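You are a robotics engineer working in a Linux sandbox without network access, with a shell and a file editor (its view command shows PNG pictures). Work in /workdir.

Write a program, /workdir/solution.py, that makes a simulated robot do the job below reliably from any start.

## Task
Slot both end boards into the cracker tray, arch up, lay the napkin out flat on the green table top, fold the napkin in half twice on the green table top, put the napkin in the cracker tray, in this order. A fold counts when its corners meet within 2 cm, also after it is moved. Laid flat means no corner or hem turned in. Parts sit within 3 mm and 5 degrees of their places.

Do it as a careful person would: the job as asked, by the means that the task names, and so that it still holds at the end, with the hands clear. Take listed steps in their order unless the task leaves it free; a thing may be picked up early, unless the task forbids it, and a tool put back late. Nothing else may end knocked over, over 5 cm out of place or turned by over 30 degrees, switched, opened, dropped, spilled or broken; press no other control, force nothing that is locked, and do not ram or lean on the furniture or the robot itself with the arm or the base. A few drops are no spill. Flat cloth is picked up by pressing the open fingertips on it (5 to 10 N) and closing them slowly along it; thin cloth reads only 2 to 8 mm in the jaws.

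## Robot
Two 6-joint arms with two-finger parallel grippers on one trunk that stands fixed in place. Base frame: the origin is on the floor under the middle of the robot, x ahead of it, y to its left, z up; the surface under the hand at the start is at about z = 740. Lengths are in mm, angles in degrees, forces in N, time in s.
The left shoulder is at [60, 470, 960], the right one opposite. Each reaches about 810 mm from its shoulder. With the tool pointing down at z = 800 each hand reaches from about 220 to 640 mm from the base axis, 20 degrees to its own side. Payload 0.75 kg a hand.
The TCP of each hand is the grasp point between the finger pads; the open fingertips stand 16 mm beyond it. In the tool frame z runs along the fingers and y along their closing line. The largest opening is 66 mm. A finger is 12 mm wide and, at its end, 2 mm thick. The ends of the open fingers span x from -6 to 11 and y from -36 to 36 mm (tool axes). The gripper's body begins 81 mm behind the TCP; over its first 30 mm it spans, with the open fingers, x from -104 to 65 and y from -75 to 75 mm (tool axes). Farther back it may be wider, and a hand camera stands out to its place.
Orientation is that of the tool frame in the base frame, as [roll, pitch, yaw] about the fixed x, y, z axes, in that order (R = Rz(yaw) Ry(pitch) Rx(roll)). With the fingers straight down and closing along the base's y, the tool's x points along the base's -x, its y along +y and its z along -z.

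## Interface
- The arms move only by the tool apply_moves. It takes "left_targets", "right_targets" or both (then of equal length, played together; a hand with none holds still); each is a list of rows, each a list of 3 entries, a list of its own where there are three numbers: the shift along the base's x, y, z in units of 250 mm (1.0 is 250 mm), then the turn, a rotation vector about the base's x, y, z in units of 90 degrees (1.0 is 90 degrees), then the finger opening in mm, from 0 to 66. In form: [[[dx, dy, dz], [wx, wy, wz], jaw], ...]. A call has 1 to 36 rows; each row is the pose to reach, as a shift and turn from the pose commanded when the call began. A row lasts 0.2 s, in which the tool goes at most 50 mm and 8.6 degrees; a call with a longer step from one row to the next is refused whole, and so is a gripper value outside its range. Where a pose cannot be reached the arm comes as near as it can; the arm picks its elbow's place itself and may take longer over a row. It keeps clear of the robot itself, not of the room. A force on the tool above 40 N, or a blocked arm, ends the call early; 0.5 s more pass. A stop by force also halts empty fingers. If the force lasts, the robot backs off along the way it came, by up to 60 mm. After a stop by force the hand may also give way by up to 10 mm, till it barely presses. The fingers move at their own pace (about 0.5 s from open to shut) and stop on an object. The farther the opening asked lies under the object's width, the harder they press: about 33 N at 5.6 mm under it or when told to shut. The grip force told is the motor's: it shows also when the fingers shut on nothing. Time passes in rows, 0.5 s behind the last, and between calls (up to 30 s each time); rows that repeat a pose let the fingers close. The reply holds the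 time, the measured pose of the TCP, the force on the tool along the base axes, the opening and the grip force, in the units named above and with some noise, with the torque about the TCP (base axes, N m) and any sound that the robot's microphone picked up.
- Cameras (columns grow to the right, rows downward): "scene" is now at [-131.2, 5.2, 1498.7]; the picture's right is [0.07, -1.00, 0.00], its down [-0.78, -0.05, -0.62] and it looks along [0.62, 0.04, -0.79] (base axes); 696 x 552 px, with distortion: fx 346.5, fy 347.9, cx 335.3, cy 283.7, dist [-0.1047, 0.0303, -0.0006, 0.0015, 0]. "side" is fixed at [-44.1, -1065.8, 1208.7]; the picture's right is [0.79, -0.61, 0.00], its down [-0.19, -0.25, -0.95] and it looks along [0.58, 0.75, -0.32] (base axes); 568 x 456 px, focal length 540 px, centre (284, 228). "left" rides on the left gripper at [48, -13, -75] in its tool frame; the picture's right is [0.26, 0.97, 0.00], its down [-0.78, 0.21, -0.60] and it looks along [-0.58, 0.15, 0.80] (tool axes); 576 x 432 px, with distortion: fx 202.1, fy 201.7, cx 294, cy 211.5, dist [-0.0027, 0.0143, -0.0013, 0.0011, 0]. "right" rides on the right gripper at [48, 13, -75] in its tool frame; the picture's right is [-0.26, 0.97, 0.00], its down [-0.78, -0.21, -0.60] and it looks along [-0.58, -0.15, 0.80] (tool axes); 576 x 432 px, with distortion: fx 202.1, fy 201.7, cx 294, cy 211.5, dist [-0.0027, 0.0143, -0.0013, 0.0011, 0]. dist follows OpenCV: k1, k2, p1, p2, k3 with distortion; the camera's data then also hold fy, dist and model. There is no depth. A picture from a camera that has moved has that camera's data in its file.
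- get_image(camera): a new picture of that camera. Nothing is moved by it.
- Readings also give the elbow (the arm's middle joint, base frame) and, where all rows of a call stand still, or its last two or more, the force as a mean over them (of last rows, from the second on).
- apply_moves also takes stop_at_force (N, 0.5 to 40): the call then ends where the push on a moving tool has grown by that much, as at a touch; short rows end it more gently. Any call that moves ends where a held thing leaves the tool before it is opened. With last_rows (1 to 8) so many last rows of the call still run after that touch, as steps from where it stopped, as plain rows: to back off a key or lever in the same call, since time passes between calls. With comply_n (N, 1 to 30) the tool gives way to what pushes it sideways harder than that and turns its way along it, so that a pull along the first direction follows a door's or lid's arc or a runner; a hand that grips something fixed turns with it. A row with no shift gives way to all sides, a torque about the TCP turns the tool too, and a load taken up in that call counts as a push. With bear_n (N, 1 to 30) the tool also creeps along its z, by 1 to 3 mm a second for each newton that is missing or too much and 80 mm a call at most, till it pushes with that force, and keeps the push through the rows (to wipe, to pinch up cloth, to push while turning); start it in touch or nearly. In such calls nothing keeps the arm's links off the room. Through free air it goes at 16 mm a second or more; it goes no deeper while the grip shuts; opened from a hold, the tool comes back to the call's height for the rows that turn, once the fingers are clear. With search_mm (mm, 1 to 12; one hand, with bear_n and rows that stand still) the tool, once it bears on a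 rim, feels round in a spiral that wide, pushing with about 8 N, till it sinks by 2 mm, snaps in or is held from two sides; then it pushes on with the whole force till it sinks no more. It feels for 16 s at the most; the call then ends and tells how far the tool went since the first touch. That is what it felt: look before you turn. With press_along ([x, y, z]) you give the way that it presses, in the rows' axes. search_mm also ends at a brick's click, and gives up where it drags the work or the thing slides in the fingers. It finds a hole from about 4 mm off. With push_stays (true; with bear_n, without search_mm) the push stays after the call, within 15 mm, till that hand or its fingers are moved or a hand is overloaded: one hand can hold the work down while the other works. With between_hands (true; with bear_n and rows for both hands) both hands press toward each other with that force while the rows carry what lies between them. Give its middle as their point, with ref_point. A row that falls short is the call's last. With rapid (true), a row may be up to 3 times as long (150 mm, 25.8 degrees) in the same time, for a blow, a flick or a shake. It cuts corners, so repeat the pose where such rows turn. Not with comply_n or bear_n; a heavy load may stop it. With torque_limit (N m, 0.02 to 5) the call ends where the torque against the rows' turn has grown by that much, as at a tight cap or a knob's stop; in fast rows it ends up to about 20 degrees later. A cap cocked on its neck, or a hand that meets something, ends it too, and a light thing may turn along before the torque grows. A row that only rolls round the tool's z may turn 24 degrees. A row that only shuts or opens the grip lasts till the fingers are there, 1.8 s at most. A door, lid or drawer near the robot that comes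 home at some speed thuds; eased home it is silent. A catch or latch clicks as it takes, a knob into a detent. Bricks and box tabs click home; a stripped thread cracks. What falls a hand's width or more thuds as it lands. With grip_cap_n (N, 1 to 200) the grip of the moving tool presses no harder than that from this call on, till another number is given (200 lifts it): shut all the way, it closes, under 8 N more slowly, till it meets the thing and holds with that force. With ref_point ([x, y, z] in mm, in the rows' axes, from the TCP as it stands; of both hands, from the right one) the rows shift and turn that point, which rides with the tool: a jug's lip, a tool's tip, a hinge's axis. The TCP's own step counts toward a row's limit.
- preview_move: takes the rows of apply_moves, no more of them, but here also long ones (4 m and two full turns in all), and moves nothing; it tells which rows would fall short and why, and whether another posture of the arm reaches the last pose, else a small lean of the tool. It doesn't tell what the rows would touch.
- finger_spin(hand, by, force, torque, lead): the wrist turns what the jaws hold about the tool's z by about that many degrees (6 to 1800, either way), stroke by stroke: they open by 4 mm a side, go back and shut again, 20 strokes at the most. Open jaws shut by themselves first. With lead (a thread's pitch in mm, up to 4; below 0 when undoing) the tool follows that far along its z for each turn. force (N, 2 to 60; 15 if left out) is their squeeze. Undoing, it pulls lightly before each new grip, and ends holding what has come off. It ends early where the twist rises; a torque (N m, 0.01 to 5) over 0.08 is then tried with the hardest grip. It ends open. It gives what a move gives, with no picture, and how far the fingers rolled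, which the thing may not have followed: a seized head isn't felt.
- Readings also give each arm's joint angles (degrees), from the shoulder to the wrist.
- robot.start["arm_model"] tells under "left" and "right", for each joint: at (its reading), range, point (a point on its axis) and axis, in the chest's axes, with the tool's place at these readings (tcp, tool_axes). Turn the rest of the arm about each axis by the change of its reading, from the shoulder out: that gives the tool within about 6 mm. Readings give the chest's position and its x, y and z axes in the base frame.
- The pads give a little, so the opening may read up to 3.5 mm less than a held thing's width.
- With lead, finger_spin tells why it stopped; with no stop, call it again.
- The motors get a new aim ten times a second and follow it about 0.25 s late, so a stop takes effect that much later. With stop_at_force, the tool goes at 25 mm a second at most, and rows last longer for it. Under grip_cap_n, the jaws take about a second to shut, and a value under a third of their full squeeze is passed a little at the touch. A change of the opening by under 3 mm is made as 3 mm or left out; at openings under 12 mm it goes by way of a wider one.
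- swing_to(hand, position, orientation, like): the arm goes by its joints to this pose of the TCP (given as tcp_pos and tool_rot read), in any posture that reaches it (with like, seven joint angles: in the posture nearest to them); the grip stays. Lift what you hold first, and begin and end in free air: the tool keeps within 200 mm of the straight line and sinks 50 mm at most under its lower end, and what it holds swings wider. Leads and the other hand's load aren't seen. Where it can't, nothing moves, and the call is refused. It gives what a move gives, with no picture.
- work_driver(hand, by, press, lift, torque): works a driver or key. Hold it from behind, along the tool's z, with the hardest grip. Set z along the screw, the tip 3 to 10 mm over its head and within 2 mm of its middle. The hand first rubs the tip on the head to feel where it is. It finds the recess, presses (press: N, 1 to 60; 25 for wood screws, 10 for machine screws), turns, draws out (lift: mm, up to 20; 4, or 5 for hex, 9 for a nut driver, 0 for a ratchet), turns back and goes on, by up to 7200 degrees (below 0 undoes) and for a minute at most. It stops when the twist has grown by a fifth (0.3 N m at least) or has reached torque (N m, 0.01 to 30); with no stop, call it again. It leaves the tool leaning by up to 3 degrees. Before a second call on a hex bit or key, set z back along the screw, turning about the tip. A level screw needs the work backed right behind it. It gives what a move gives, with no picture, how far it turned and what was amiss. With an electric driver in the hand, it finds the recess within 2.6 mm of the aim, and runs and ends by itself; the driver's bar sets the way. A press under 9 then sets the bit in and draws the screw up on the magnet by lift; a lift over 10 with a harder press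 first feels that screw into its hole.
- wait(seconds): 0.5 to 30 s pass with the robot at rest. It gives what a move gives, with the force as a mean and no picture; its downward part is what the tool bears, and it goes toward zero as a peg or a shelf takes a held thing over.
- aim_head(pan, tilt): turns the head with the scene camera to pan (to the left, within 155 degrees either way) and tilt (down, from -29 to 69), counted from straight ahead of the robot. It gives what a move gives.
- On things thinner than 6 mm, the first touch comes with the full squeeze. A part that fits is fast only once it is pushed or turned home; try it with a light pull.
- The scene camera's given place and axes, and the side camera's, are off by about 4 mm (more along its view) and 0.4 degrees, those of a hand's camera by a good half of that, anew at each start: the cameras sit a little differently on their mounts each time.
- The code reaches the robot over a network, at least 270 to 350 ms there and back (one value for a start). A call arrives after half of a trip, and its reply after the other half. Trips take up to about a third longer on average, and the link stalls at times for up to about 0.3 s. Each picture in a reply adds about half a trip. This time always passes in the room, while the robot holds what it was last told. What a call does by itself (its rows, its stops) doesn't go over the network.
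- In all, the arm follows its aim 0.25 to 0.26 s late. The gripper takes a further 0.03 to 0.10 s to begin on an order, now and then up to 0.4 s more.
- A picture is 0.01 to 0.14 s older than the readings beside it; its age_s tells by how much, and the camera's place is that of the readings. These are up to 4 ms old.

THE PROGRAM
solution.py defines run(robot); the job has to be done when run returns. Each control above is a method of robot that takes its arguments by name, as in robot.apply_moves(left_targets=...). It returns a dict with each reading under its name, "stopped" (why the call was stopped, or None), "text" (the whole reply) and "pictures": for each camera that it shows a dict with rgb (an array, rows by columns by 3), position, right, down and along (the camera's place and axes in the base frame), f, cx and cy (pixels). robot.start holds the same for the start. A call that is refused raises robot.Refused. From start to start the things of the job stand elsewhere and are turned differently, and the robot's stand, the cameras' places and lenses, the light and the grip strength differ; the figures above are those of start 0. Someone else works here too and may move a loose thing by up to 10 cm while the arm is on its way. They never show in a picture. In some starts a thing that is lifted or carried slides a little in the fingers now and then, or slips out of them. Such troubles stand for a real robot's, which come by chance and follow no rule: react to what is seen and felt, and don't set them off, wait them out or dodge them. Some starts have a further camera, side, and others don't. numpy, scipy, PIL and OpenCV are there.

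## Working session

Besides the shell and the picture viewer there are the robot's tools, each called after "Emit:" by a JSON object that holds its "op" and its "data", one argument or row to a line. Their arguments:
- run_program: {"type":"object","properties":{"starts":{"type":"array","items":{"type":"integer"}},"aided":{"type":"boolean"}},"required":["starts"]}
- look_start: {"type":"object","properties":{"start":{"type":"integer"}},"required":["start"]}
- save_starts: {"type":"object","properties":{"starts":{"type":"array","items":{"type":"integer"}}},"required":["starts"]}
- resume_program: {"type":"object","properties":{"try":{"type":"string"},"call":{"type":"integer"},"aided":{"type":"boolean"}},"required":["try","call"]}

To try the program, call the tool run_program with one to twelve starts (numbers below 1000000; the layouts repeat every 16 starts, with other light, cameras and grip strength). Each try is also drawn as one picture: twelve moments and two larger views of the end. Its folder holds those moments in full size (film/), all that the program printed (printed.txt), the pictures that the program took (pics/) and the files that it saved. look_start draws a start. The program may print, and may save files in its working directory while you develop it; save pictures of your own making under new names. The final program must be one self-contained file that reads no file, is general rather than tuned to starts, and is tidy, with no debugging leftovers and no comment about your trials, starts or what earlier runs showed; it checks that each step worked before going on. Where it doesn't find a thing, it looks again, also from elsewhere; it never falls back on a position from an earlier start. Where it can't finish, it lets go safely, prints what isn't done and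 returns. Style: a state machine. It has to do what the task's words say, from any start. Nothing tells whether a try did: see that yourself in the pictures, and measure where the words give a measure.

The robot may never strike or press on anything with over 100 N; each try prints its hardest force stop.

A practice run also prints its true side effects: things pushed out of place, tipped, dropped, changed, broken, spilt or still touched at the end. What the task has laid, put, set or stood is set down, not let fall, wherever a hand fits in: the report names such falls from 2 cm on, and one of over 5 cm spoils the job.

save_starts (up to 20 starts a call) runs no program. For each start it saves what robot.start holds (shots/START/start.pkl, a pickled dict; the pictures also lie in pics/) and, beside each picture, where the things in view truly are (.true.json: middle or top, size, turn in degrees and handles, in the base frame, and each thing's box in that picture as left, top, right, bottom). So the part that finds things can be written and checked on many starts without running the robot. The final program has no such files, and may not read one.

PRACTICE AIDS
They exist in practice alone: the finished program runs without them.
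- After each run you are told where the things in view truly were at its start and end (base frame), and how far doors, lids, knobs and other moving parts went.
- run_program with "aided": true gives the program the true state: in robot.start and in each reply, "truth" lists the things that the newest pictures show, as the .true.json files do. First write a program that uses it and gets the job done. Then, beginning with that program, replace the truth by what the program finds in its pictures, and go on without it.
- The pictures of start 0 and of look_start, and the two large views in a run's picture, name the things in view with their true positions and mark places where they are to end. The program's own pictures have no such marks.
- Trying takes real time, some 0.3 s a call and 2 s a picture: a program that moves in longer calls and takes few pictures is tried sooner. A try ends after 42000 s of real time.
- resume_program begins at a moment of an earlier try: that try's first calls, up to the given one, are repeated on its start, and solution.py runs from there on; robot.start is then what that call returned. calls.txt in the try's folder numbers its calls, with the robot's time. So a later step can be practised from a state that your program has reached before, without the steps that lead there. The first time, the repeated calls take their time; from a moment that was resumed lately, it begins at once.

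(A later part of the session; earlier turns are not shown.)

Emit:
{"op": "run_program", "data": {
  "starts": [144,145,146,147,148,149,150,151,152,153,154,155]
}}

```text
start 144: the program ran to its end; ended at 1938 s after 751 calls; force stops 0; side effects: none; picture: runs/101_start144/film.png
truly, at the start (base frame, mm): cracker tray middle [418.0, -350.0, 761.0], turned -8.0 degrees; end board middle [612.0, -293.0, 775.0], turned -100.0 degrees; end board middle [655.0, -301.0, 775.0], turned -100.0 degrees; napkin middle [425.0, 376.0, 759.0], its own corners [[376.0, 390.0, 740.0], [350.0, 308.0, 741.0], [526.0, 376.0, 741.0], [437.0, 501.0, 741.0]], 28% lying open; green table top top [595.0, 40.0, 740.0], turned -90.0 degrees; cracker tray top [418.0, -350.0, 748.0], turned -8.0 degrees; pineapple pulp bundle middle [365.0, -740.0, 763.0], turned -90.0 degrees; small saucer middle [365.0, -740.0, 748.0], turned -90.0 degrees; juice glass middle [345.0, -855.0, 765.0], turned -90.0 degrees; wooden piston middle [400.0, -635.0, 763.0], turned -90.0 degrees; perforated sleeve middle [535.0, -665.0, 775.0], turned -90.0 degrees; juice pan middle [519.0, -815.0, 753.0], turned -90.0 degrees; press frame middle [472.0, -1040.0, 858.0], turned -90.0 degrees
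truly, at the end (base frame, mm): cracker tray middle [415.0, -352.0, 761.0], turned -9.0 degrees; end board middle [396.0, -466.0, 777.0], turned -9.0 degrees; end board middle [431.0, -237.0, 777.0], turned -9.0 degrees; napkin middle [426.0, -371.0, 753.0], its own corners [[353.0, -281.0, 751.0], [359.0, -276.0, 749.0], [358.0, -272.0, 750.0], [376.0, -309.0, 750.0]], 25% lying open; green table top top [595.0, 40.0, 740.0], turned -90.0 degrees; cracker tray top [415.0, -352.0, 748.0], turned -9.0 degrees; wooden piston middle [400.0, -635.0, 763.0], turned -90.0 degrees; pineapple pulp bundle middle [365.0, -740.0, 763.0], turned -90.0 degrees; small saucer middle [365.0, -740.0, 748.0], turned -90.0 degrees; perforated sleeve middle [535.0, -665.0, 775.0], turned -90.0 degrees
orient; fetch board; seat board; fetch board; seat board; spread; drag; spread; hang; spread; turn; spread; shove; draw back; spread; turn; spread; shove; draw back; spread; fold; check fold; aim; check fold; aim; check fold; aim; check fold; gather; The napkin's corners do not meet; laying it out again.
spread; peel; spread; drag; spread; hang; spread; hang; spread; hang; spread; shove; draw back; spread; turn bias; spread; fold; check fold; aim; check fold; aim; check fold; aim; check fold; gather; check fold; iron; check fold; iron; check fold; gather; The napkin's corners do not meet; laying it out again.
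spread; peel; spread; drag; spread; hang; spread; hang; spread; hang; spread; hang; spread; drag; spread; drag; spread; hang; spread; hang; spread; shove; draw back; spread; shove; draw back; spread; hang; spread; shove; draw back; spread; shove; draw back; spread; hang; spread; shove; draw back; spread; fold; check fold; aim; check fold; aim; check fold; aim; check fold; gather; check fold; iron; check fold; iron; check fold; gather; check fold; stow; inspect; tidy; The job is done.

start 145: the program ran to its end; ended at 759 s after 325 calls; force stops 0; side effects: none; picture: runs/101_start145/film.png
truly, at the start (base frame, mm): cracker tray middle [449.0, -191.0, 761.0], turned -166.0 degrees; end board middle [701.0, -272.0, 775.0], turned -118.0 degrees; end board middle [740.0, -292.0, 775.0], turned -118.0 degrees; napkin middle [422.0, 371.0, 758.0], its own corners [[381.0, 409.0, 741.0], [324.0, 338.0, 741.0], [523.0, 323.0, 741.0], [490.0, 479.0, 741.0]], 28% lying open; green table top top [645.0, 40.0, 740.0], turned -90.0 degrees; cracker tray top [449.0, -191.0, 748.0], turned -166.0 degrees; pineapple pulp bundle middle [415.0, -740.0, 763.0], turned -90.0 degrees; small saucer middle [415.0, -740.0, 748.0], turned -90.0 degrees; wooden piston middle [450.0, -635.0, 763.0], turned -90.0 degrees; juice glass middle [395.0, -855.0, 765.0], turned -90.0 degrees; perforated sleeve middle [585.0, -665.0, 775.0], turned -90.0 degrees; juice pan middle [569.0, -815.0, 753.0], turned -90.0 degrees; press frame middle [522.0, -1040.0, 858.0], turned -90.0 degrees
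truly, at the end (base frame, mm): cracker tray middle [487.0, -253.0, 761.0], turned 170.0 degrees; end board middle [507.0, -138.0, 777.0], turned 170.0 degrees; end board middle [468.0, -367.0, 777.0], turned -10.0 degrees; napkin middle [499.0, -269.0, 752.0], its own corners [[429.0, -172.0, 750.0], [438.0, -173.0, 750.0], [424.0, -184.0, 750.0], [430.0, -175.0, 749.0]], 25% lying open; green table top top [645.0, 40.0, 740.0], turned -90.0 degrees; cracker tray top [487.0, -253.0, 748.0], turned 170.0 degrees; wooden piston middle [450.0, -635.0, 763.0], turned -90.0 degrees; pineapple pulp bundle middle [415.0, -740.0, 763.0], turned -90.0 degrees; small saucer middle [415.0, -740.0, 748.0], turned -90.0 degrees
orient; fetch board; seat board; fetch board; seat board; setback: Setback('the tray is not where it was')
count boards; seat board; setback: Setback('the board did not go into its slot')
count boards; seat board; setback: Setback('the board did not go into its slot')
count boards; seat board; setback: Setback('the board did not go into its slot')
count boards; seat board; spread; drag; spread; hang; spread; turn; spread; shove; draw back; tug; spread; turn bias; spread; shove; draw back; tug; spread; fold; check fold; aim; check fold; aim; check fold; aim; check fold; aim; check fold; gather; check fold; iron; check fold; iron; check fold; gather; check fold; stow; inspect; tidy; The job is done.

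start 146: the program ran to its end; ended at 1613 s after 623 calls; force stops 0; side effects: none; picture: runs/101_start146/film.png
truly, at the start (base frame, mm): cracker tray middle [420.0, -344.0, 761.0], turned 176.0 degrees; end board middle [635.0, -310.0, 775.0], turned -120.0 degrees; end board middle [673.0, -332.0, 775.0], turned -120.0 degrees; napkin middle [454.0, 333.0, 758.0], its own corners [[426.0, 385.0, 741.0], [341.0, 343.0, 741.0], [533.0, 252.0, 741.0], [528.0, 413.0, 743.0]], 29% lying open; green table top top [595.0, 40.0, 740.0], turned -90.0 degrees; cracker tray top [420.0, -344.0, 748.0], turned 176.0 degrees; pineapple pulp bundle middle [365.0, -740.0, 763.0], turned -90.0 degrees; small saucer middle [365.0, -740.0, 748.0], turned -90.0 degrees; juice glass middle [345.0, -855.0, 765.0], turned -90.0 degrees; wooden piston middle [400.0, -635.0, 763.0], turned -90.0 degrees; perforated sleeve middle [535.0, -665.0, 775.0], turned -90.0 degrees; juice pan middle [519.0, -815.0, 753.0], turned -90.0 degrees; leaflet middle [723.0, 115.0, 873.0], turned -78.0 degrees; press frame middle [472.0, -1040.0, 858.0], turned -90.0 degrees
truly, at the end (base frame, mm): cracker tray middle [414.0, -353.0, 761.0], turned 174.0 degrees; end board middle [402.0, -468.0, 777.0], turned -6.0 degrees; end board middle [426.0, -237.0, 777.0], turned -6.0 degrees; napkin middle [428.0, -364.0, 754.0], its own corners [[350.0, -283.0, 749.0], [364.0, -274.0, 753.0], [355.0, -272.0, 750.0], [356.0, -273.0, 749.0]], 23% lying open; green table top top [595.0, 40.0, 740.0], turned -90.0 degrees; cracker tray top [414.0, -353.0, 748.0], turned 174.0 degrees; wooden piston middle [400.0, -635.0, 763.0], turned -90.0 degrees; pineapple pulp bundle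 middle [365.0, -740.0, 763.0], turned -90.0 degrees; small saucer middle [365.0, -740.0, 748.0], turned -90.0 degrees; perforated sleeve middle [535.0, -665.0, 775.0], turned -90.0 degrees
orient; fetch board; seat board; fetch board; seat board; spread; drag; spread; hang; spread; hang; setback: Setback('the hands fell short with the napkin')
set down; spread; hang; spread; turn; spread; shove; draw back; spread; shove; draw back; spread; smooth; spread; turn bias; spread; shove; draw back; spread; fold; check fold; aim; check fold; aim; check fold; aim; check fold; gather; check fold; iron; check fold; iron; check fold; gather; check fold; stow; inspect; tidy; The napkin's corners have come apart; laying it out again.
spread; retrieve; set down; spread; hang; spread; peel; spread; drag; spread; hang; spread; hang; spread; hang; spread; hang; spread; drag; spread; drag; spread; shove; draw back; spread; fold; check fold; aim; check fold; aim; check fold; aim; check fold; gather; check fold; iron; check fold; iron; check fold; gather; check fold; stow; inspect; tidy; The job is done.

start 147: the program ran to its end; ended at 701 s after 313 calls; force stops 0; side effects: none; picture: runs/101_start147/film.png
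truly, at the start (base frame, mm): cracker tray middle [424.0, -257.0, 761.0], turned -95.0 degrees; end board middle [646.0, -157.0, 775.0], turned -86.0 degrees; end board middle [690.0, -154.0, 775.0], turned -86.0 degrees; napkin middle [503.0, 404.0, 756.0], its own corners [[455.0, 439.0, 740.0], [428.0, 331.0, 741.0], [617.0, 362.0, 741.0], [581.0, 530.0, 741.0]], 32% lying open; green table top top [595.0, 90.0, 740.0], turned -90.0 degrees; cracker tray top [424.0, -257.0, 748.0], turned -95.0 degrees; pineapple pulp bundle middle [365.0, -690.0, 763.0], turned -90.0 degrees; small saucer middle [365.0, -690.0, 748.0], turned -90.0 degrees; juice glass middle [345.0, -805.0, 765.0], turned -90.0 degrees; wooden piston middle [400.0, -585.0, 763.0], turned -90.0 degrees; perforated sleeve middle [535.0, -615.0, 775.0], turned -90.0 degrees; juice pan middle [519.0, -765.0, 753.0], turned -90.0 degrees; press frame middle [472.0, -990.0, 858.0], turned -90.0 degrees
truly, at the end (base frame, mm): cracker tray middle [426.0, -255.0, 761.0], turned -95.0 degrees; end board middle [311.0, -243.0, 777.0], turned -95.0 degrees; end board middle [541.0, -264.0, 777.0], turned -95.0 degrees; napkin middle [442.0, -270.0, 751.0], its own corners [[369.0, -179.0, 749.0], [372.0, -180.0, 750.0], [369.0, -182.0, 751.0], [368.0, -181.0, 749.0]], 25% lying open; green table top top [595.0, 90.0, 740.0], turned -90.0 degrees; cracker tray top [426.0, -255.0, 748.0], turned -95.0 degrees; wooden piston middle [400.0, -585.0, 763.0], turned -90.0 degrees; pineapple pulp bundle middle [365.0, -690.0, 763.0], turned -90.0 degrees; small saucer middle [365.0, -690.0, 748.0], turned -90.0 degrees; perforated sleeve middle [535.0, -615.0, 775.0], turned -90.0 degrees; juice glass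 middle [345.0, -805.0, 765.0], turned -90.0 degrees
orient; fetch board; seat board; setback: Setback('the board did not go into its slot')
count boards; seat board; fetch board; seat board; setback: Setback('the right arm did not arrive')
count boards; find board; seat board; spread; drag; spread; hang; spread; turn; spread; shove; draw back; spread; turn bias; spread; shove; draw back; spread; fold; check fold; aim; check fold; aim; check fold; aim; check fold; gather; check fold; iron; check fold; iron; check fold; gather; check fold; stow; inspect; tidy; The job is done.

start 148: the program ran to its end; ended at 1506 s after 588 calls; force stops 0; side effects: none; picture: runs/101_start148/film.png
truly, at the start (base frame, mm): cracker tray middle [351.0, -256.0, 761.0], turned -86.0 degrees; end board middle [565.0, -134.0, 775.0], turned -111.0 degrees; end board middle [606.0, -149.0, 775.0], turned -111.0 degrees; napkin middle [397.0, 352.0, 759.0], its own corners [[378.0, 427.0, 741.0], [302.0, 354.0, 741.0], [480.0, 277.0, 741.0], [510.0, 408.0, 741.0]], 26% lying open; green table top top [545.0, 90.0, 740.0], turned -90.0 degrees; cracker tray top [351.0, -256.0, 748.0], turned -86.0 degrees; pineapple pulp bundle middle [315.0, -690.0, 763.0], turned -90.0 degrees; small saucer middle [315.0, -690.0, 748.0], turned -90.0 degrees; wooden piston middle [350.0, -585.0, 763.0], turned -90.0 degrees; perforated sleeve middle [485.0, -615.0, 775.0], turned -90.0 degrees; juice glass middle [295.0, -805.0, 765.0], turned -90.0 degrees; juice pan middle [469.0, -765.0, 753.0], turned -90.0 degrees; press frame middle [422.0, -990.0, 858.0], turned -90.0 degrees
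truly, at the end (base frame, mm): cracker tray middle [347.0, -258.0, 761.0], turned -87.0 degrees; end board middle [232.0, -264.0, 777.0], turned -87.0 degrees; end board middle [464.0, -251.0, 777.0], turned -87.0 degrees; napkin middle [337.0, -278.0, 754.0], its own corners [[400.0, -173.0, 750.0], [397.0, -174.0, 749.0], [398.0, -188.0, 752.0], [402.0, -186.0, 751.0]], 24% lying open; green table top top [545.0, 90.0, 740.0], turned -90.0 degrees; cracker tray top [347.0, -258.0, 748.0], turned -87.0 degrees; wooden piston middle [350.0, -585.0, 763.0], turned -90.0 degrees; pineapple pulp bundle middle [315.0, -690.0, 763.0], turned -90.0 degrees; small saucer middle [315.0, -690.0, 748.0], turned -90.0 degrees; perforated sleeve middle [485.0, -615.0, 775.0], turned -90.0 degrees; juice glass middle [295.0, -805.0, 765.0], turned -90.0 degrees
orient; fetch board; seat board; setback: Setback('the board did not go into its slot')
count boards; seat board; fetch board; seat board; spread; drag; spread; hang; setback: Setback('the napkin slipped from the fingers')
set down; spread; peel; spread; drag; spread; hang; spread; hang; spread; hang; spread; shove; draw back; spread; turn bias; spread; shove; draw back; spread; fold; check fold; aim; check fold; aim; check fold; aim; check fold; gather; check fold; iron; check fold; iron; check fold; gather; check fold; stow; inspect; tidy; The napkin's corners have come apart; laying it out again.
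spread; retrieve; set down; spread; peel; spread; hang; spread; hang; spread; hang; spread; hang; spread; turn; spread; shove; draw back; spread; fold; check fold; aim; check fold; aim; check fold; aim; check fold; aim; check fold; gather; check fold; iron; check fold; iron; check fold; gather; check fold; stow; inspect; tidy; The job is done.

start 149: the program ran to its end; ended at 1463 s after 537 calls; force stops 0; side effects: none; picture: runs/101_start149/film.png
truly, at the start (base frame, mm): cracker tray middle [412.0, -325.0, 761.0], turned -97.0 degrees; end board middle [634.0, -233.0, 775.0], turned -101.0 degrees; end board middle [677.0, -241.0, 775.0], turned -101.0 degrees; napkin middle [461.0, 363.0, 758.0], its own corners [[439.0, 424.0, 741.0], [358.0, 369.0, 744.0], [551.0, 301.0, 741.0], [537.0, 446.0, 741.0]], 24% lying open; green table top top [595.0, 40.0, 740.0], turned -90.0 degrees; cracker tray top [412.0, -325.0, 748.0], turned -97.0 degrees; pineapple pulp bundle middle [365.0, -740.0, 763.0], turned -90.0 degrees; small saucer middle [365.0, -740.0, 748.0], turned -90.0 degrees; wooden piston middle [400.0, -635.0, 763.0], turned -90.0 degrees; juice glass middle [345.0, -855.0, 765.0], turned -90.0 degrees; perforated sleeve middle [535.0, -665.0, 775.0], turned -90.0 degrees; juice pan middle [519.0, -815.0, 753.0], turned -90.0 degrees; press frame middle [472.0, -1040.0, 858.0], turned -90.0 degrees
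truly, at the end (base frame, mm): cracker tray middle [414.0, -323.0, 761.0], turned -97.0 degrees; end board middle [298.0, -309.0, 777.0], turned -97.0 degrees; end board middle [529.0, -336.0, 777.0], turned -97.0 degrees; napkin middle [426.0, -344.0, 754.0], its own corners [[349.0, -254.0, 753.0], [358.0, -249.0, 749.0], [360.0, -247.0, 750.0], [394.0, -342.0, 758.0]], 24% lying open; green table top top [595.0, 40.0, 740.0], turned -90.0 degrees; cracker tray top [414.0, -323.0, 748.0], turned -97.0 degrees; wooden piston middle [400.0, -635.0, 763.0], turned -90.0 degrees; pineapple pulp bundle middle [365.0, -740.0, 763.0], turned -90.0 degrees; small saucer middle [365.0, -740.0, 748.0], turned -90.0 degrees; perforated sleeve middle [535.0, -665.0, 775.0], turned -90.0 degrees
orient; fetch board; seat board; fetch board; seat board; spread; drag; spread; hang; spread; turn; spread; shove; draw back; spread; turn bias; spread; shove; draw back; spread; fold; check fold; aim; check fold; aim; check fold; aim; check fold; gather; The napkin's corners do not meet; laying it out again.
spread; peel; setback: Setback('the napkin slipped from the fingers')
set down; spread; hang; setback: Setback('there is no room to lay the napkin out')
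set down; spread; drag; spread; hang; spread; peel; spread; drag; spread; hang; spread; peel; setback: Setback('the fingers did not get hold of the napkin')
set down; spread; hang; spread; hang; spread; drag; spread; drag; spread; hang; spread; shove; draw back; spread; turn; spread; shove; draw back; spread; smooth; spread; fold; check fold; aim; check fold; aim; check fold; aim; check fold; gather; check fold; iron; check fold; iron; check fold; aim; check fold; gather; check fold; stow; inspect; tidy; The job is done.

start 150: the program ran to its end; ended at 728 s after 292 calls; force stops 0; side effects: none; picture: runs/101_start150/film.png
truly, at the start (base frame, mm): cracker tray middle [352.0, -332.0, 761.0], turned -84.0 degrees; end board middle [595.0, -253.0, 775.0], turned -81.0 degrees; end board middle [638.0, -246.0, 775.0], turned -81.0 degrees; napkin middle [344.0, 309.0, 760.0], its own corners [[311.0, 363.0, 741.0], [246.0, 282.0, 742.0], [453.0, 275.0, 741.0], [368.0, 401.0, 743.0]], 25% lying open; green table top top [545.0, 90.0, 740.0], turned -90.0 degrees; cracker tray top [352.0, -332.0, 748.0], turned -84.0 degrees; pineapple pulp bundle middle [315.0, -690.0, 763.0], turned -90.0 degrees; small saucer middle [315.0, -690.0, 748.0], turned -90.0 degrees; juice glass middle [295.0, -805.0, 765.0], turned -90.0 degrees; wooden piston middle [350.0, -585.0, 763.0], turned -90.0 degrees; perforated sleeve middle [485.0, -615.0, 775.0], turned -90.0 degrees; juice pan middle [469.0, -765.0, 753.0], turned -90.0 degrees; press frame middle [422.0, -990.0, 858.0], turned -90.0 degrees; leaflet middle [694.0, 172.0, 873.0], turned -100.0 degrees
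truly, at the end (base frame, mm): cracker tray middle [349.0, -332.0, 761.0], turned -85.0 degrees; end board middle [234.0, -342.0, 777.0], turned -85.0 degrees; end board middle [465.0, -321.0, 777.0], turned -85.0 degrees; napkin middle [339.0, -343.0, 751.0], its own corners [[402.0, -241.0, 749.0], [408.0, -254.0, 751.0], [402.0, -252.0, 751.0], [398.0, -241.0, 749.0]], 26% lying open; green table top top [545.0, 90.0, 740.0], turned -90.0 degrees; cracker tray top [349.0, -332.0, 748.0], turned -85.0 degrees; wooden piston middle [350.0, -585.0, 763.0], turned -90.0 degrees; pineapple pulp bundle middle [315.0, -690.0, 763.0], turned -90.0 degrees; small saucer middle [315.0, -690.0, 748.0], turned -90.0 degrees; perforated sleeve middle [485.0, -615.0, 775.0], turned -90.0 degrees; juice glass middle [295.0, -805.0, 765.0], turned -90.0 degrees
orient; fetch board; seat board; fetch board; seat board; spread; drag; spread; hang; spread; hang; spread; hang; spread; turn; spread; shove; draw back; spread; turn; spread; shove; draw back; spread; fold; check fold; aim; check fold; aim; check fold; gather; check fold; iron; check fold; aim; check fold; iron; check fold; gather; check fold; stow; inspect; tidy; The job is done.

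start 151: the program ran to its end; ended at 767 s after 310 calls; force stops 0; side effects: none; picture: runs/101_start151/film.png
truly, at the start (base frame, mm): cracker tray middle [462.0, -347.0, 761.0], turned 92.0 degrees; end board middle [663.0, -233.0, 775.0], turned -81.0 degrees; end board middle [706.0, -226.0, 775.0], turned -81.0 degrees; napkin middle [449.0, 323.0, 758.0], its own corners [[412.0, 355.0, 741.0], [344.0, 310.0, 742.0], [527.0, 256.0, 741.0], [544.0, 413.0, 741.0]], 28% lying open; green table top top [645.0, 40.0, 740.0], turned -90.0 degrees; cracker tray top [462.0, -347.0, 748.0], turned 92.0 degrees; pineapple pulp bundle middle [415.0, -740.0, 763.0], turned -90.0 degrees; small saucer middle [415.0, -740.0, 748.0], turned -90.0 degrees; juice glass middle [395.0, -855.0, 765.0], turned -90.0 degrees; wooden piston middle [450.0, -635.0, 763.0], turned -90.0 degrees; perforated sleeve middle [585.0, -665.0, 775.0], turned -90.0 degrees; juice pan middle [569.0, -815.0, 753.0], turned -90.0 degrees; leaflet middle [779.0, 115.0, 873.0], turned -91.0 degrees
truly, at the end (base frame, mm): cracker tray middle [460.0, -345.0, 761.0], turned 92.0 degrees; end board middle [344.0, -349.0, 777.0], turned -88.0 degrees; end board middle [576.0, -342.0, 777.0], turned -88.0 degrees; napkin middle [446.0, -354.0, 751.0], its own corners [[523.0, -262.0, 750.0], [523.0, -270.0, 751.0], [515.0, -268.0, 752.0], [520.0, -264.0, 749.0]], 25% lying open; green table top top [645.0, 40.0, 740.0], turned -90.0 degrees; cracker tray top [460.0, -345.0, 748.0], turned 92.0 degrees; wooden piston middle [450.0, -635.0, 763.0], turned -90.0 degrees; pineapple pulp bundle middle [415.0, -740.0, 763.0], turned -90.0 degrees; small saucer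 middle [415.0, -740.0, 748.0], turned -90.0 degrees
orient; fetch board; seat board; fetch board; seat board; spread; drag; spread; hang; spread; hang; spread; turn; spread; hang; spread; shove; draw back; spread; smooth; spread; shove; draw back; spread; turn bias; spread; shove; draw back; spread; fold; check fold; aim; check fold; aim; check fold; gather; check fold; iron; check fold; iron; check fold; gather; check fold; stow; inspect; tidy; The job is done.

start 152: the program ran to its end; ended at 2650 s after 955 calls; force stops 0; side effects: none; picture: runs/101_start152/film.png
truly, at the start (base frame, mm): cracker tray middle [374.0, -252.0, 761.0], turned -87.0 degrees; end board middle [619.0, -223.0, 775.0], turned -91.0 degrees; end board middle [663.0, -223.0, 775.0], turned -91.0 degrees; napkin middle [383.0, 425.0, 758.0], its own corners [[342.0, 457.0, 741.0], [292.0, 379.0, 748.0], [485.0, 420.0, 741.0], [444.0, 556.0, 741.0]], 27% lying open; green table top top [545.0, 90.0, 740.0], turned -90.0 degrees; cracker tray top [374.0, -252.0, 748.0], turned -87.0 degrees; pineapple pulp bundle middle [315.0, -690.0, 763.0], turned -90.0 degrees; small saucer middle [315.0, -690.0, 748.0], turned -90.0 degrees; juice glass middle [295.0, -805.0, 765.0], turned -90.0 degrees; wooden piston middle [350.0, -585.0, 763.0], turned -90.0 degrees; perforated sleeve middle [485.0, -615.0, 775.0], turned -90.0 degrees; juice pan middle [469.0, -765.0, 753.0], turned -90.0 degrees; leaflet middle [739.0, 182.0, 873.0], turned -85.0 degrees; press frame middle [422.0, -990.0, 858.0], turned -90.0 degrees
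truly, at the end (base frame, mm): cracker tray middle [372.0, -251.0, 761.0], turned -87.0 degrees; end board middle [257.0, -257.0, 777.0], turned -87.0 degrees; end board middle [489.0, -244.0, 777.0], turned -87.0 degrees; napkin middle [359.0, -263.0, 751.0], its own corners [[428.0, -176.0, 754.0], [431.0, -181.0, 751.0], [432.0, -167.0, 750.0], [428.0, -170.0, 749.0]], 26% lying open; green table top top [545.0, 90.0, 740.0], turned -90.0 degrees; cracker tray top [372.0, -251.0, 748.0], turned -87.0 degrees; wooden piston middle [350.0, -585.0, 763.0], turned -90.0 degrees; pineapple pulp bundle middle [315.0, -690.0, 763.0], turned -90.0 degrees; small saucer middle [315.0, -690.0, 748.0], turned -90.0 degrees; perforated sleeve middle [485.0, -615.0, 775.0], turned -90.0 degrees; juice glass middle [295.0, -805.0, 765.0], turned -90.0 degrees
orient; fetch board; seat board; fetch board; seat board; spread; drag; spread; hang; spread; hang; spread; hang; spread; turn; spread; shove; draw back; spread; fold; check fold; aim; check fold; aim; check fold; aim; check fold; aim; check fold; gather; The napkin's corners do not meet; laying it out again.
spread; peel; spread; drag; spread; hang; setback: Setback('the fingers did not get hold of the napkin')
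set down; spread; peel; spread; drag; spread; hang; spread; hang; spread; hang; spread; hang; spread; shove; draw back; spread; smooth; spread; fold; check fold; aim; check fold; aim; check fold; aim; check fold; gather; check fold; iron; check fold; iron; check fold; gather; The napkin's corners do not meet; laying it out again.
spread; peel; spread; drag; spread; hang; spread; hang; spread; hang; spread; hang; spread; turn; spread; shove; draw back; spread; shove; draw back; spread; hang; spread; shove; draw back; spread; shove; draw back; spread; hang; spread; shove; draw back; spread; shove; draw back; spread; hang; setback: Setback('the napkin slipped from the fingers')
set down; spread; shove; draw back; spread; shove; draw back; spread; hang; setback: Setback('the hands fell short with the napkin')
set down; spread; hang; spread; hang; spread; shove; draw back; spread; smooth; spread; turn bias; spread; shove; draw back; spread; smooth; spread; fold; check fold; aim; check fold; aim; check fold; aim; check fold; gather; check fold; iron; check fold; iron; check fold; gather; check fold; stow; inspect; tidy; The job is done.

start 153: the program ran to its end; ended at 577 s after 246 calls; force stops 0; side effects: none; picture: runs/101_start153/film.png
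truly, at the start (base frame, mm): cracker tray middle [362.0, -301.0, 761.0], turned -89.0 degrees; end board middle [583.0, -216.0, 775.0], turned -77.0 degrees; end board middle [626.0, -206.0, 775.0], turned -77.0 degrees; napkin middle [403.0, 327.0, 756.0], its own corners [[345.0, 357.0, 740.0], [303.0, 263.0, 741.0], [500.0, 318.0, 741.0], [441.0, 462.0, 741.0]], 33% lying open; green table top top [545.0, 40.0, 740.0], turned -90.0 degrees; cracker tray top [362.0, -301.0, 748.0], turned -89.0 degrees; pineapple pulp bundle middle [315.0, -740.0, 763.0], turned -90.0 degrees; small saucer middle [315.0, -740.0, 748.0], turned -90.0 degrees; wooden piston middle [350.0, -635.0, 763.0], turned -90.0 degrees; juice glass middle [295.0, -855.0, 765.0], turned -90.0 degrees; perforated sleeve middle [485.0, -665.0, 775.0], turned -90.0 degrees; juice pan middle [469.0, -815.0, 753.0], turned -90.0 degrees; press frame middle [422.0, -1040.0, 858.0], turned -90.0 degrees
truly, at the end (base frame, mm): cracker tray middle [358.0, -301.0, 761.0], turned -89.0 degrees; end board middle [243.0, -301.0, 777.0], turned -89.0 degrees; end board middle [475.0, -299.0, 777.0], turned -89.0 degrees; napkin middle [355.0, -324.0, 751.0], its own corners [[443.0, -246.0, 750.0], [429.0, -242.0, 752.0], [441.0, -241.0, 749.0], [439.0, -242.0, 750.0]], 25% lying open; green table top top [545.0, 40.0, 740.0], turned -90.0 degrees; cracker tray top [358.0, -301.0, 748.0], turned -89.0 degrees; wooden piston middle [350.0, -635.0, 763.0], turned -90.0 degrees; pineapple pulp bundle middle [315.0, -740.0, 763.0], turned -90.0 degrees; perforated sleeve middle [485.0, -665.0, 775.0], turned -90.0 degrees; small saucer middle [315.0, -740.0, 748.0], turned -90.0 degrees
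orient; fetch board; seat board; fetch board; seat board; spread; drag; spread; hang; spread; turn; spread; shove; draw back; spread; fold; check fold; aim; check fold; aim; check fold; aim; check fold; aim; check fold; gather; check fold; iron; check fold; iron; check fold; gather; check fold; stow; inspect; tidy; The job is done.

start 154: the program ran to its end; ended at 640 s after 281 calls; force stops 0; side effects: none; picture: runs/101_start154/film.png
truly, at the start (base frame, mm): cracker tray middle [358.0, -330.0, 761.0], turned -94.0 degrees; end board middle [549.0, -142.0, 775.0], turned -101.0 degrees; end board middle [592.0, -151.0, 775.0], turned -101.0 degrees; napkin middle [368.0, 307.0, 759.0], its own corners [[337.0, 347.0, 741.0], [260.0, 296.0, 741.0], [458.0, 227.0, 741.0], [481.0, 399.0, 762.0]], 30% lying open; green table top top [545.0, 40.0, 740.0], turned -90.0 degrees; cracker tray top [358.0, -330.0, 748.0], turned -94.0 degrees; pineapple pulp bundle middle [315.0, -740.0, 763.0], turned -90.0 degrees; small saucer middle [315.0, -740.0, 748.0], turned -90.0 degrees; wooden piston middle [350.0, -635.0, 763.0], turned -90.0 degrees; perforated sleeve middle [485.0, -665.0, 775.0], turned -90.0 degrees; juice glass middle [295.0, -855.0, 765.0], turned -90.0 degrees; juice pan middle [469.0, -815.0, 753.0], turned -90.0 degrees; press frame middle [422.0, -1040.0, 858.0], turned -90.0 degrees; leaflet middle [734.0, 78.0, 873.0], turned -91.0 degrees
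truly, at the end (base frame, mm): cracker tray middle [358.0, -330.0, 761.0], turned -93.0 degrees; end board middle [242.0, -323.0, 777.0], turned -94.0 degrees; end board middle [473.0, -336.0, 777.0], turned -93.0 degrees; napkin middle [378.0, -341.0, 752.0], its own corners [[316.0, -256.0, 766.0], [308.0, -250.0, 749.0], [309.0, -251.0, 760.0], [319.0, -247.0, 757.0]], 25% lying open; green table top top [545.0, 40.0, 740.0], turned -90.0 degrees; cracker tray top [358.0, -330.0, 748.0], turned -93.0 degrees; wooden piston middle [350.0, -635.0, 763.0], turned -90.0 degrees; pineapple pulp bundle middle [315.0, -740.0, 763.0], turned -90.0 degrees; perforated sleeve middle [485.0, -665.0, 775.0], turned -90.0 degrees; small saucer middle [315.0, -740.0, 748.0], turned -90.0 degrees
orient; fetch board; seat board; fetch board; seat board; spread; drag; spread; hang; spread; hang; spread; hang; spread; shove; draw back; spread; fold; check fold; aim; check fold; aim; check fold; aim; check fold; gather; check fold; iron; check fold; aim; check fold; iron; check fold; gather; check fold; stow; inspect; tidy; The job is done.

start 155: the program ran to its end; ended at 726 s after 314 calls; force stops 0; side effects: none; picture: runs/101_start155/film.png
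truly, at the start (base frame, mm): cracker tray middle [400.0, -270.0, 761.0], turned -93.0 degrees; end board middle [621.0, -233.0, 775.0], turned -120.0 degrees; end board middle [659.0, -255.0, 775.0], turned -120.0 degrees; napkin middle [452.0, 397.0, 756.0], its own corners [[399.0, 450.0, 740.0], [340.0, 369.0, 744.0], [544.0, 354.0, 741.0], [484.0, 511.0, 741.0]], 33% lying open; green table top top [595.0, 90.0, 740.0], turned -90.0 degrees; cracker tray top [400.0, -270.0, 748.0], turned -93.0 degrees; pineapple pulp bundle middle [365.0, -690.0, 763.0], turned -90.0 degrees; juice glass middle [345.0, -805.0, 765.0], turned -90.0 degrees; small saucer middle [365.0, -690.0, 748.0], turned -90.0 degrees; juice pan middle [519.0, -765.0, 753.0], turned -90.0 degrees; perforated sleeve middle [535.0, -615.0, 775.0], turned -90.0 degrees; wooden piston middle [400.0, -585.0, 763.0], turned -90.0 degrees; press frame middle [472.0, -990.0, 858.0], turned -90.0 degrees
truly, at the end (base frame, mm): cracker tray middle [394.0, -267.0, 761.0], turned -94.0 degrees; end board middle [280.0, -257.0, 777.0], turned 86.0 degrees; end board middle [511.0, -275.0, 777.0], turned -94.0 degrees; napkin middle [381.0, -285.0, 752.0], its own corners [[469.0, -214.0, 752.0], [468.0, -207.0, 749.0], [472.0, -209.0, 750.0], [472.0, -215.0, 751.0]], 25% lying open; green table top top [595.0, 90.0, 740.0], turned -90.0 degrees; cracker tray top [394.0, -267.0, 748.0], turned -94.0 degrees; wooden piston middle [400.0, -585.0, 763.0], turned -90.0 degrees; pineapple pulp bundle middle [365.0, -690.0, 763.0], turned -90.0 degrees; small saucer middle [365.0, -690.0, 748.0], turned -90.0 degrees; perforated sleeve middle [535.0, -615.0, 775.0], turned -90.0 degrees; juice glass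 middle [345.0, -805.0, 765.0], turned -90.0 degrees
orient; fetch board; setback: Setback('the board slipped from the fingers')
count boards; find board; setback: Setback('the board slipped from the fingers')
count boards; find board; pass board; take back; seat board; fetch board; seat board; spread; drag; spread; hang; spread; hang; spread; shove; draw back; spread; turn bias; spread; fold; check fold; aim; check fold; aim; check fold; aim; check fold; gather; check fold; iron; check fold; iron; check fold; gather; check fold; stow; inspect; tidy; The job is done.
```

```bash
cd /workdir; python3 - <<'EOF'
import numpy as np
from scipy.spatial.distance import pdist
C={144:[[353,-281,751],[359,-276,749],[358,-272,750],[376,-309,750]],145:[[429,-172,750],[438,-173,750],[424,-184,750],[430,-175,749]],
146:[[350,-283,749],[364,-274,753],[355,-272,750],[356,-273,749]],147:[[369,-179,749],[372,-180,750],[369,-182,751],[368,-181,749]],
148:[[400,-173,750],[397,-174,749],[398,-188,752],[402,-186,751]],149:[[349,-254,753],[358,-249,749],[360,-247,750],[394,-342,758]],
150:[[402,-241,749],[408,-254,751],[402,-252,751],[398,-241,749]],151:[[523,-262,750],[523,-270,751],[515,-268,752],[520,-264,749]],
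152:[[428,-176,754],[431,-181,751],[432,-167,750],[428,-170,749]],153:[[443,-246,750],[429,-242,752],[441,-241,749],[439,-242,750]],
154:[[316,-256,766],[308,-250,749],[309,-251,760],[319,-247,757]],155:[[469,-214,752],[468,-207,749],[472,-209,750],[472,-215,751]]}
for s,c in C.items(): print(s,round(pdist(c).max(),1))
EOF
cat runs/101_start145/calls.txt | sed -n '55,100p' | cut -c1-200; ls runs/101_start145 runs/101_start145/film
```

```text
144 41.1
145 17.8
146 17.1
147 4.2
148 15.3
149 101.2
150 16.5
151 10.2
152 14.1
153 14.7
154 19.7
155 9.2
55 109.0 s apply_moves
56 110.0 s apply_moves
57 111.1 s apply_moves
58 112.5 s apply_moves
59 113.8 s apply_moves
60 115.7 s apply_moves
61 123.7 s apply_moves
62 130.3 s apply_moves
63 130.7 s get_image
64 131.2 s get_image
65 131.9 s get_image
66 140.5 s apply_moves
67 141.5 s apply_moves
68 141.9 s get_image
69 142.3 s get_image
70 143.9 s apply_moves
71 144.9 s apply_moves
72 146.1 s apply_moves
73 149.9 s apply_moves
74 151.4 s apply_moves
75 153.4 s apply_moves
76 153.7 s get_image
77 154.2 s get_image
78 156.3 s apply_moves
79 156.6 s get_image
80 159.1 s apply_moves
81 159.4 s get_image
82 159.9 s get_image
83 161.5 s apply_moves
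84 162.5 s apply_moves
85 163.6 s apply_moves
86 167.0 s apply_moves
87 168.4 s apply_moves
88 170.4 s apply_moves
89 170.8 s get_image
90 171.2 s get_image
91 173.2 s apply_moves
92 173.6 s get_image
93 176.0 s apply_moves
94 176.3 s get_image
95 176.8 s get_image
96 178.4 s apply_moves
97 179.4 s apply_moves
98 180.4 s apply_moves
99 183.9 s apply_moves
100 185.3 s apply_moves
runs/101_start145:
calls.txt
film
film.png
pics
printed.txt
solution.py

runs/101_start145/film:
00_0s.png
01_63s.png
02_130s.png
03_160s.png
04_227s.png
05_324s.png
06_389s.png
07_463s.png
08_594s.png
09_650s.png
10_705s.png
11_759s.png
```

View /workdir/runs/101_start149/film.png

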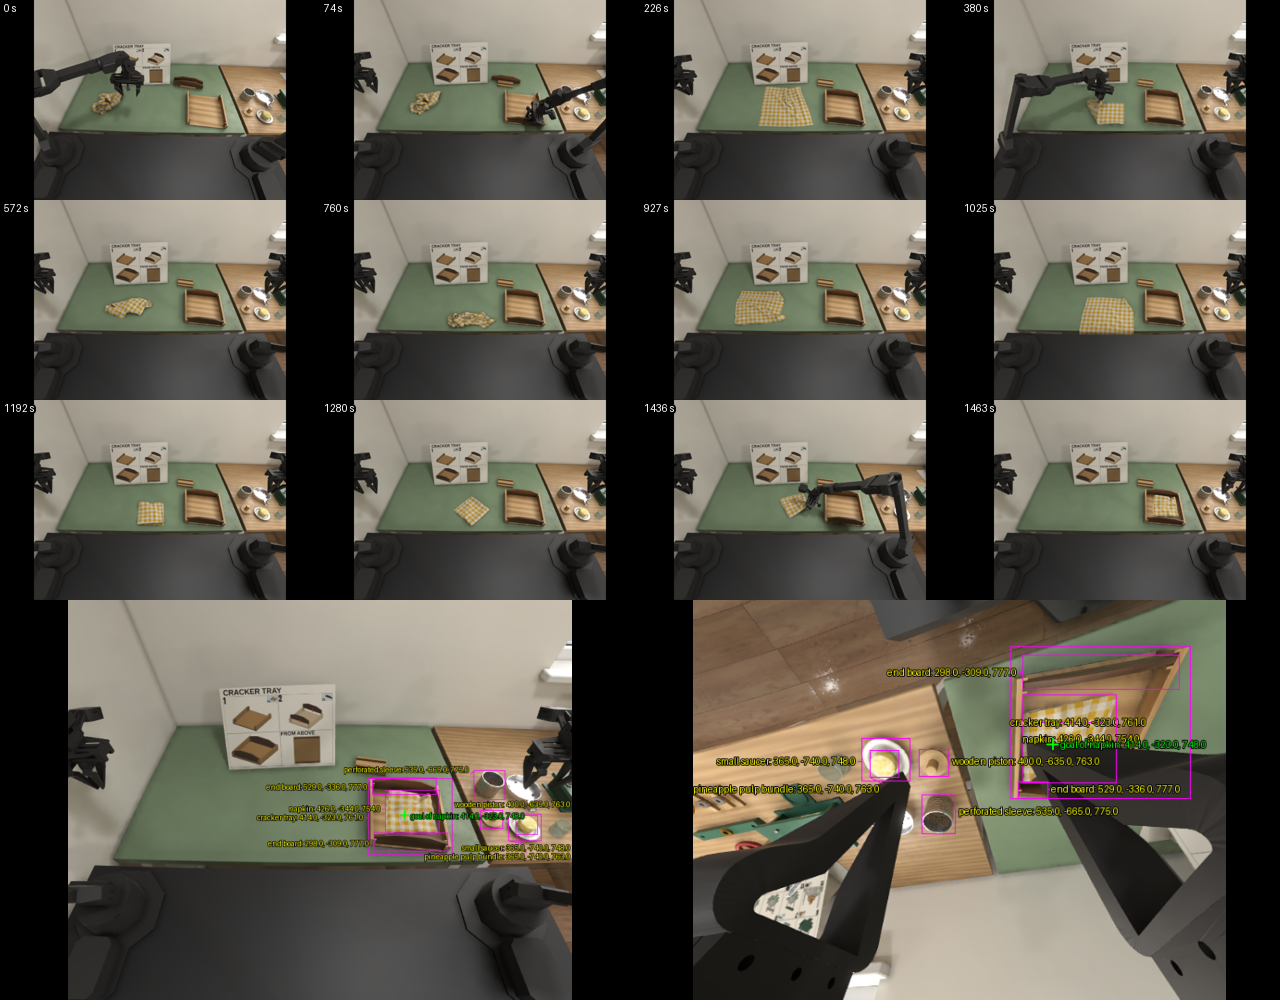

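```bash
cd /workdir && cmp solution.py solution_101.py && echo same && wc -l solution.py && python3 -m py_compile solution.py && echo compiles && grep -nE "open\(|imwrite|imread|pickle|np\.(load|save)|truth|TODO|debug|DEV|start [0-9]+|batch|trial" solution.py | head -20; grep -nE "^(import|from) " solution.py; ls runs | grep '^101_'
```

```text
same
3078 solution.py
compiles
1590:    def nearly_open(self):
2:import itertools
3:import math
5:import cv2
6:import numpy as np
7:from scipy import ndimage, spatial
8:from scipy.sparse import csgraph
9:from scipy.spatial.transform import Rotation
101_start144
101_start145
101_start146
101_start147
101_start148
101_start149
101_start150
101_start151
101_start152
101_start153
101_start154
101_start155
```

```bash
cd /workdir && for s in 144 145 146 147 148 149 150 151 152 153 154 155; do echo "== $s"; ls runs/101_start$s | tr '\n' ' '; echo; tail -n 4 runs/101_start$s/printed.txt | cut -c1-220; done
```

```text
== 144
calls.txt film film.png pics printed.txt solution.py 
orient; fetch board; seat board; fetch board; seat board; spread; drag; spread; hang; spread; turn; spread; shove; draw back; spread; turn; spread; shove; draw back; spread; fold; check fold; aim; check fold; aim; check 
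spread; peel; spread; drag; spread; hang; spread; hang; spread; hang; spread; shove; draw back; spread; turn bias; spread; fold; check fold; aim; check fold; aim; check fold; aim; check fold; gather; check fold; iron; ch
spread; peel; spread; drag; spread; hang; spread; hang; spread; hang; spread; hang; spread; drag; spread; drag; spread; hang; spread; hang; spread; shove; draw back; spread; shove; draw back; spread; hang; spread; shove;
== 145
calls.txt film film.png pics printed.txt solution.py 
count boards; seat board; setback: Setback('the board did not go into its slot')
count boards; seat board; setback: Setback('the board did not go into its slot')
count boards; seat board; setback: Setback('the board did not go into its slot')
count boards; seat board; spread; drag; spread; hang; spread; turn; spread; shove; draw back; tug; spread; turn bias; spread; shove; draw back; tug; spread; fold; check fold; aim; check fold; aim; check fold; aim; check 
== 146
calls.txt film film.png pics printed.txt solution.py 
orient; fetch board; seat board; fetch board; seat board; spread; drag; spread; hang; spread; hang; setback: Setback('the hands fell short with the napkin')
set down; spread; hang; spread; turn; spread; shove; draw back; spread; shove; draw back; spread; smooth; spread; turn bias; spread; shove; draw back; spread; fold; check fold; aim; check fold; aim; check fold; aim; chec
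spread; retrieve; set down; spread; hang; spread; peel; spread; drag; spread; hang; spread; hang; spread; hang; spread; hang; spread; drag; spread; drag; spread; shove; draw back; spread; fold; check fold; aim; check fol
== 147
calls.txt film film.png pics printed.txt solution.py 
orient; fetch board; seat board; setback: Setback('the board did not go into its slot')
count boards; seat board; fetch board; seat board; setback: Setback('the right arm did not arrive')
count boards; find board; seat board; spread; drag; spread; hang; spread; turn; spread; shove; draw back; spread; turn bias; spread; shove; draw back; spread; fold; check fold; aim; check fold; aim; check fold; aim; chec
== 148
calls.txt film film.png pics printed.txt solution.py 
orient; fetch board; seat board; setback: Setback('the board did not go into its slot')
count boards; seat board; fetch board; seat board; spread; drag; spread; hang; setback: Setback('the napkin slipped from the fingers')
set down; spread; peel; spread; drag; spread; hang; spread; hang; spread; hang; spread; shove; draw back; spread; turn bias; spread; shove; draw back; spread; fold; check fold; aim; check fold; aim; check fold; aim; chec
spread; retrieve; set down; spread; peel; spread; hang; spread; hang; spread; hang; spread; hang; spread; turn; spread; shove; draw back; spread; fold; check fold; aim; check fold; aim; check fold; aim; check fold; aim; 
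== 149
calls.txt film film.png pics printed.txt solution.py 
spread; peel; setback: Setback('the napkin slipped from the fingers')
set down; spread; hang; setback: Setback('there is no room to lay the napkin out')
set down; spread; drag; spread; hang; spread; peel; spread; drag; spread; hang; spread; peel; setback: Setback('the fingers did not get hold of the napkin')
set down; spread; hang; spread; hang; spread; drag; spread; drag; spread; hang; spread; shove; draw back; spread; turn; spread; shove; draw back; spread; smooth; spread; fold; check fold; aim; check fold; aim; check fold
== 150
calls.txt film film.png pics printed.txt solution.py 
orient; fetch board; seat board; fetch board; seat board; spread; drag; spread; hang; spread; hang; spread; hang; spread; turn; spread; shove; draw back; spread; turn; spread; shove; draw back; spread; fold; check fold; 
== 151
calls.txt film film.png pics printed.txt solution.py 
orient; fetch board; seat board; fetch board; seat board; spread; drag; spread; hang; spread; hang; spread; turn; spread; hang; spread; shove; draw back; spread; smooth; spread; shove; draw back; spread; turn bias; sprea
== 152
calls.txt film film.png pics printed.txt solution.py 
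set down; spread; peel; spread; drag; spread; hang; spread; hang; spread; hang; spread; hang; spread; shove; draw back; spread; smooth; spread; fold; check fold; aim; check fold; aim; check fold; aim; check fold; gather;
spread; peel; spread; drag; spread; hang; spread; hang; spread; hang; spread; hang; spread; turn; spread; shove; draw back; spread; shove; draw back; spread; hang; spread; shove; draw back; spread; shove; draw back; spre
set down; spread; shove; draw back; spread; shove; draw back; spread; hang; setback: Setback('the hands fell short with the napkin')
set down; spread; hang; spread; hang; spread; shove; draw back; spread; smooth; spread; turn bias; spread; shove; draw back; spread; smooth; spread; fold; check fold; aim; check fold; aim; check fold; aim; check fold; ga
== 153
calls.txt film film.png pics printed.txt solution.py 
orient; fetch board; seat board; fetch board; seat board; spread; drag; spread; hang; spread; turn; spread; shove; draw back; spread; fold; check fold; aim; check fold; aim; check fold; aim; check fold; aim; check fold; 
== 154
calls.txt film film.png pics printed.txt solution.py 
orient; fetch board; seat board; fetch board; seat board; spread; drag; spread; hang; spread; hang; spread; hang; spread; shove; draw back; spread; fold; check fold; aim; check fold; aim; check fold; aim; check fold; gat
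== 155
calls.txt film film.png pics printed.txt solution.py 
orient; fetch board; setback: Setback('the board slipped from the fingers')
count boards; find board; setback: Setback('the board slipped from the fingers')
count boards; find board; pass board; take back; seat board; fetch board; seat board; spread; drag; spread; hang; spread; hang; spread; shove; draw back; spread; turn bias; spread; fold; check fold; aim; check fold; aim;
```

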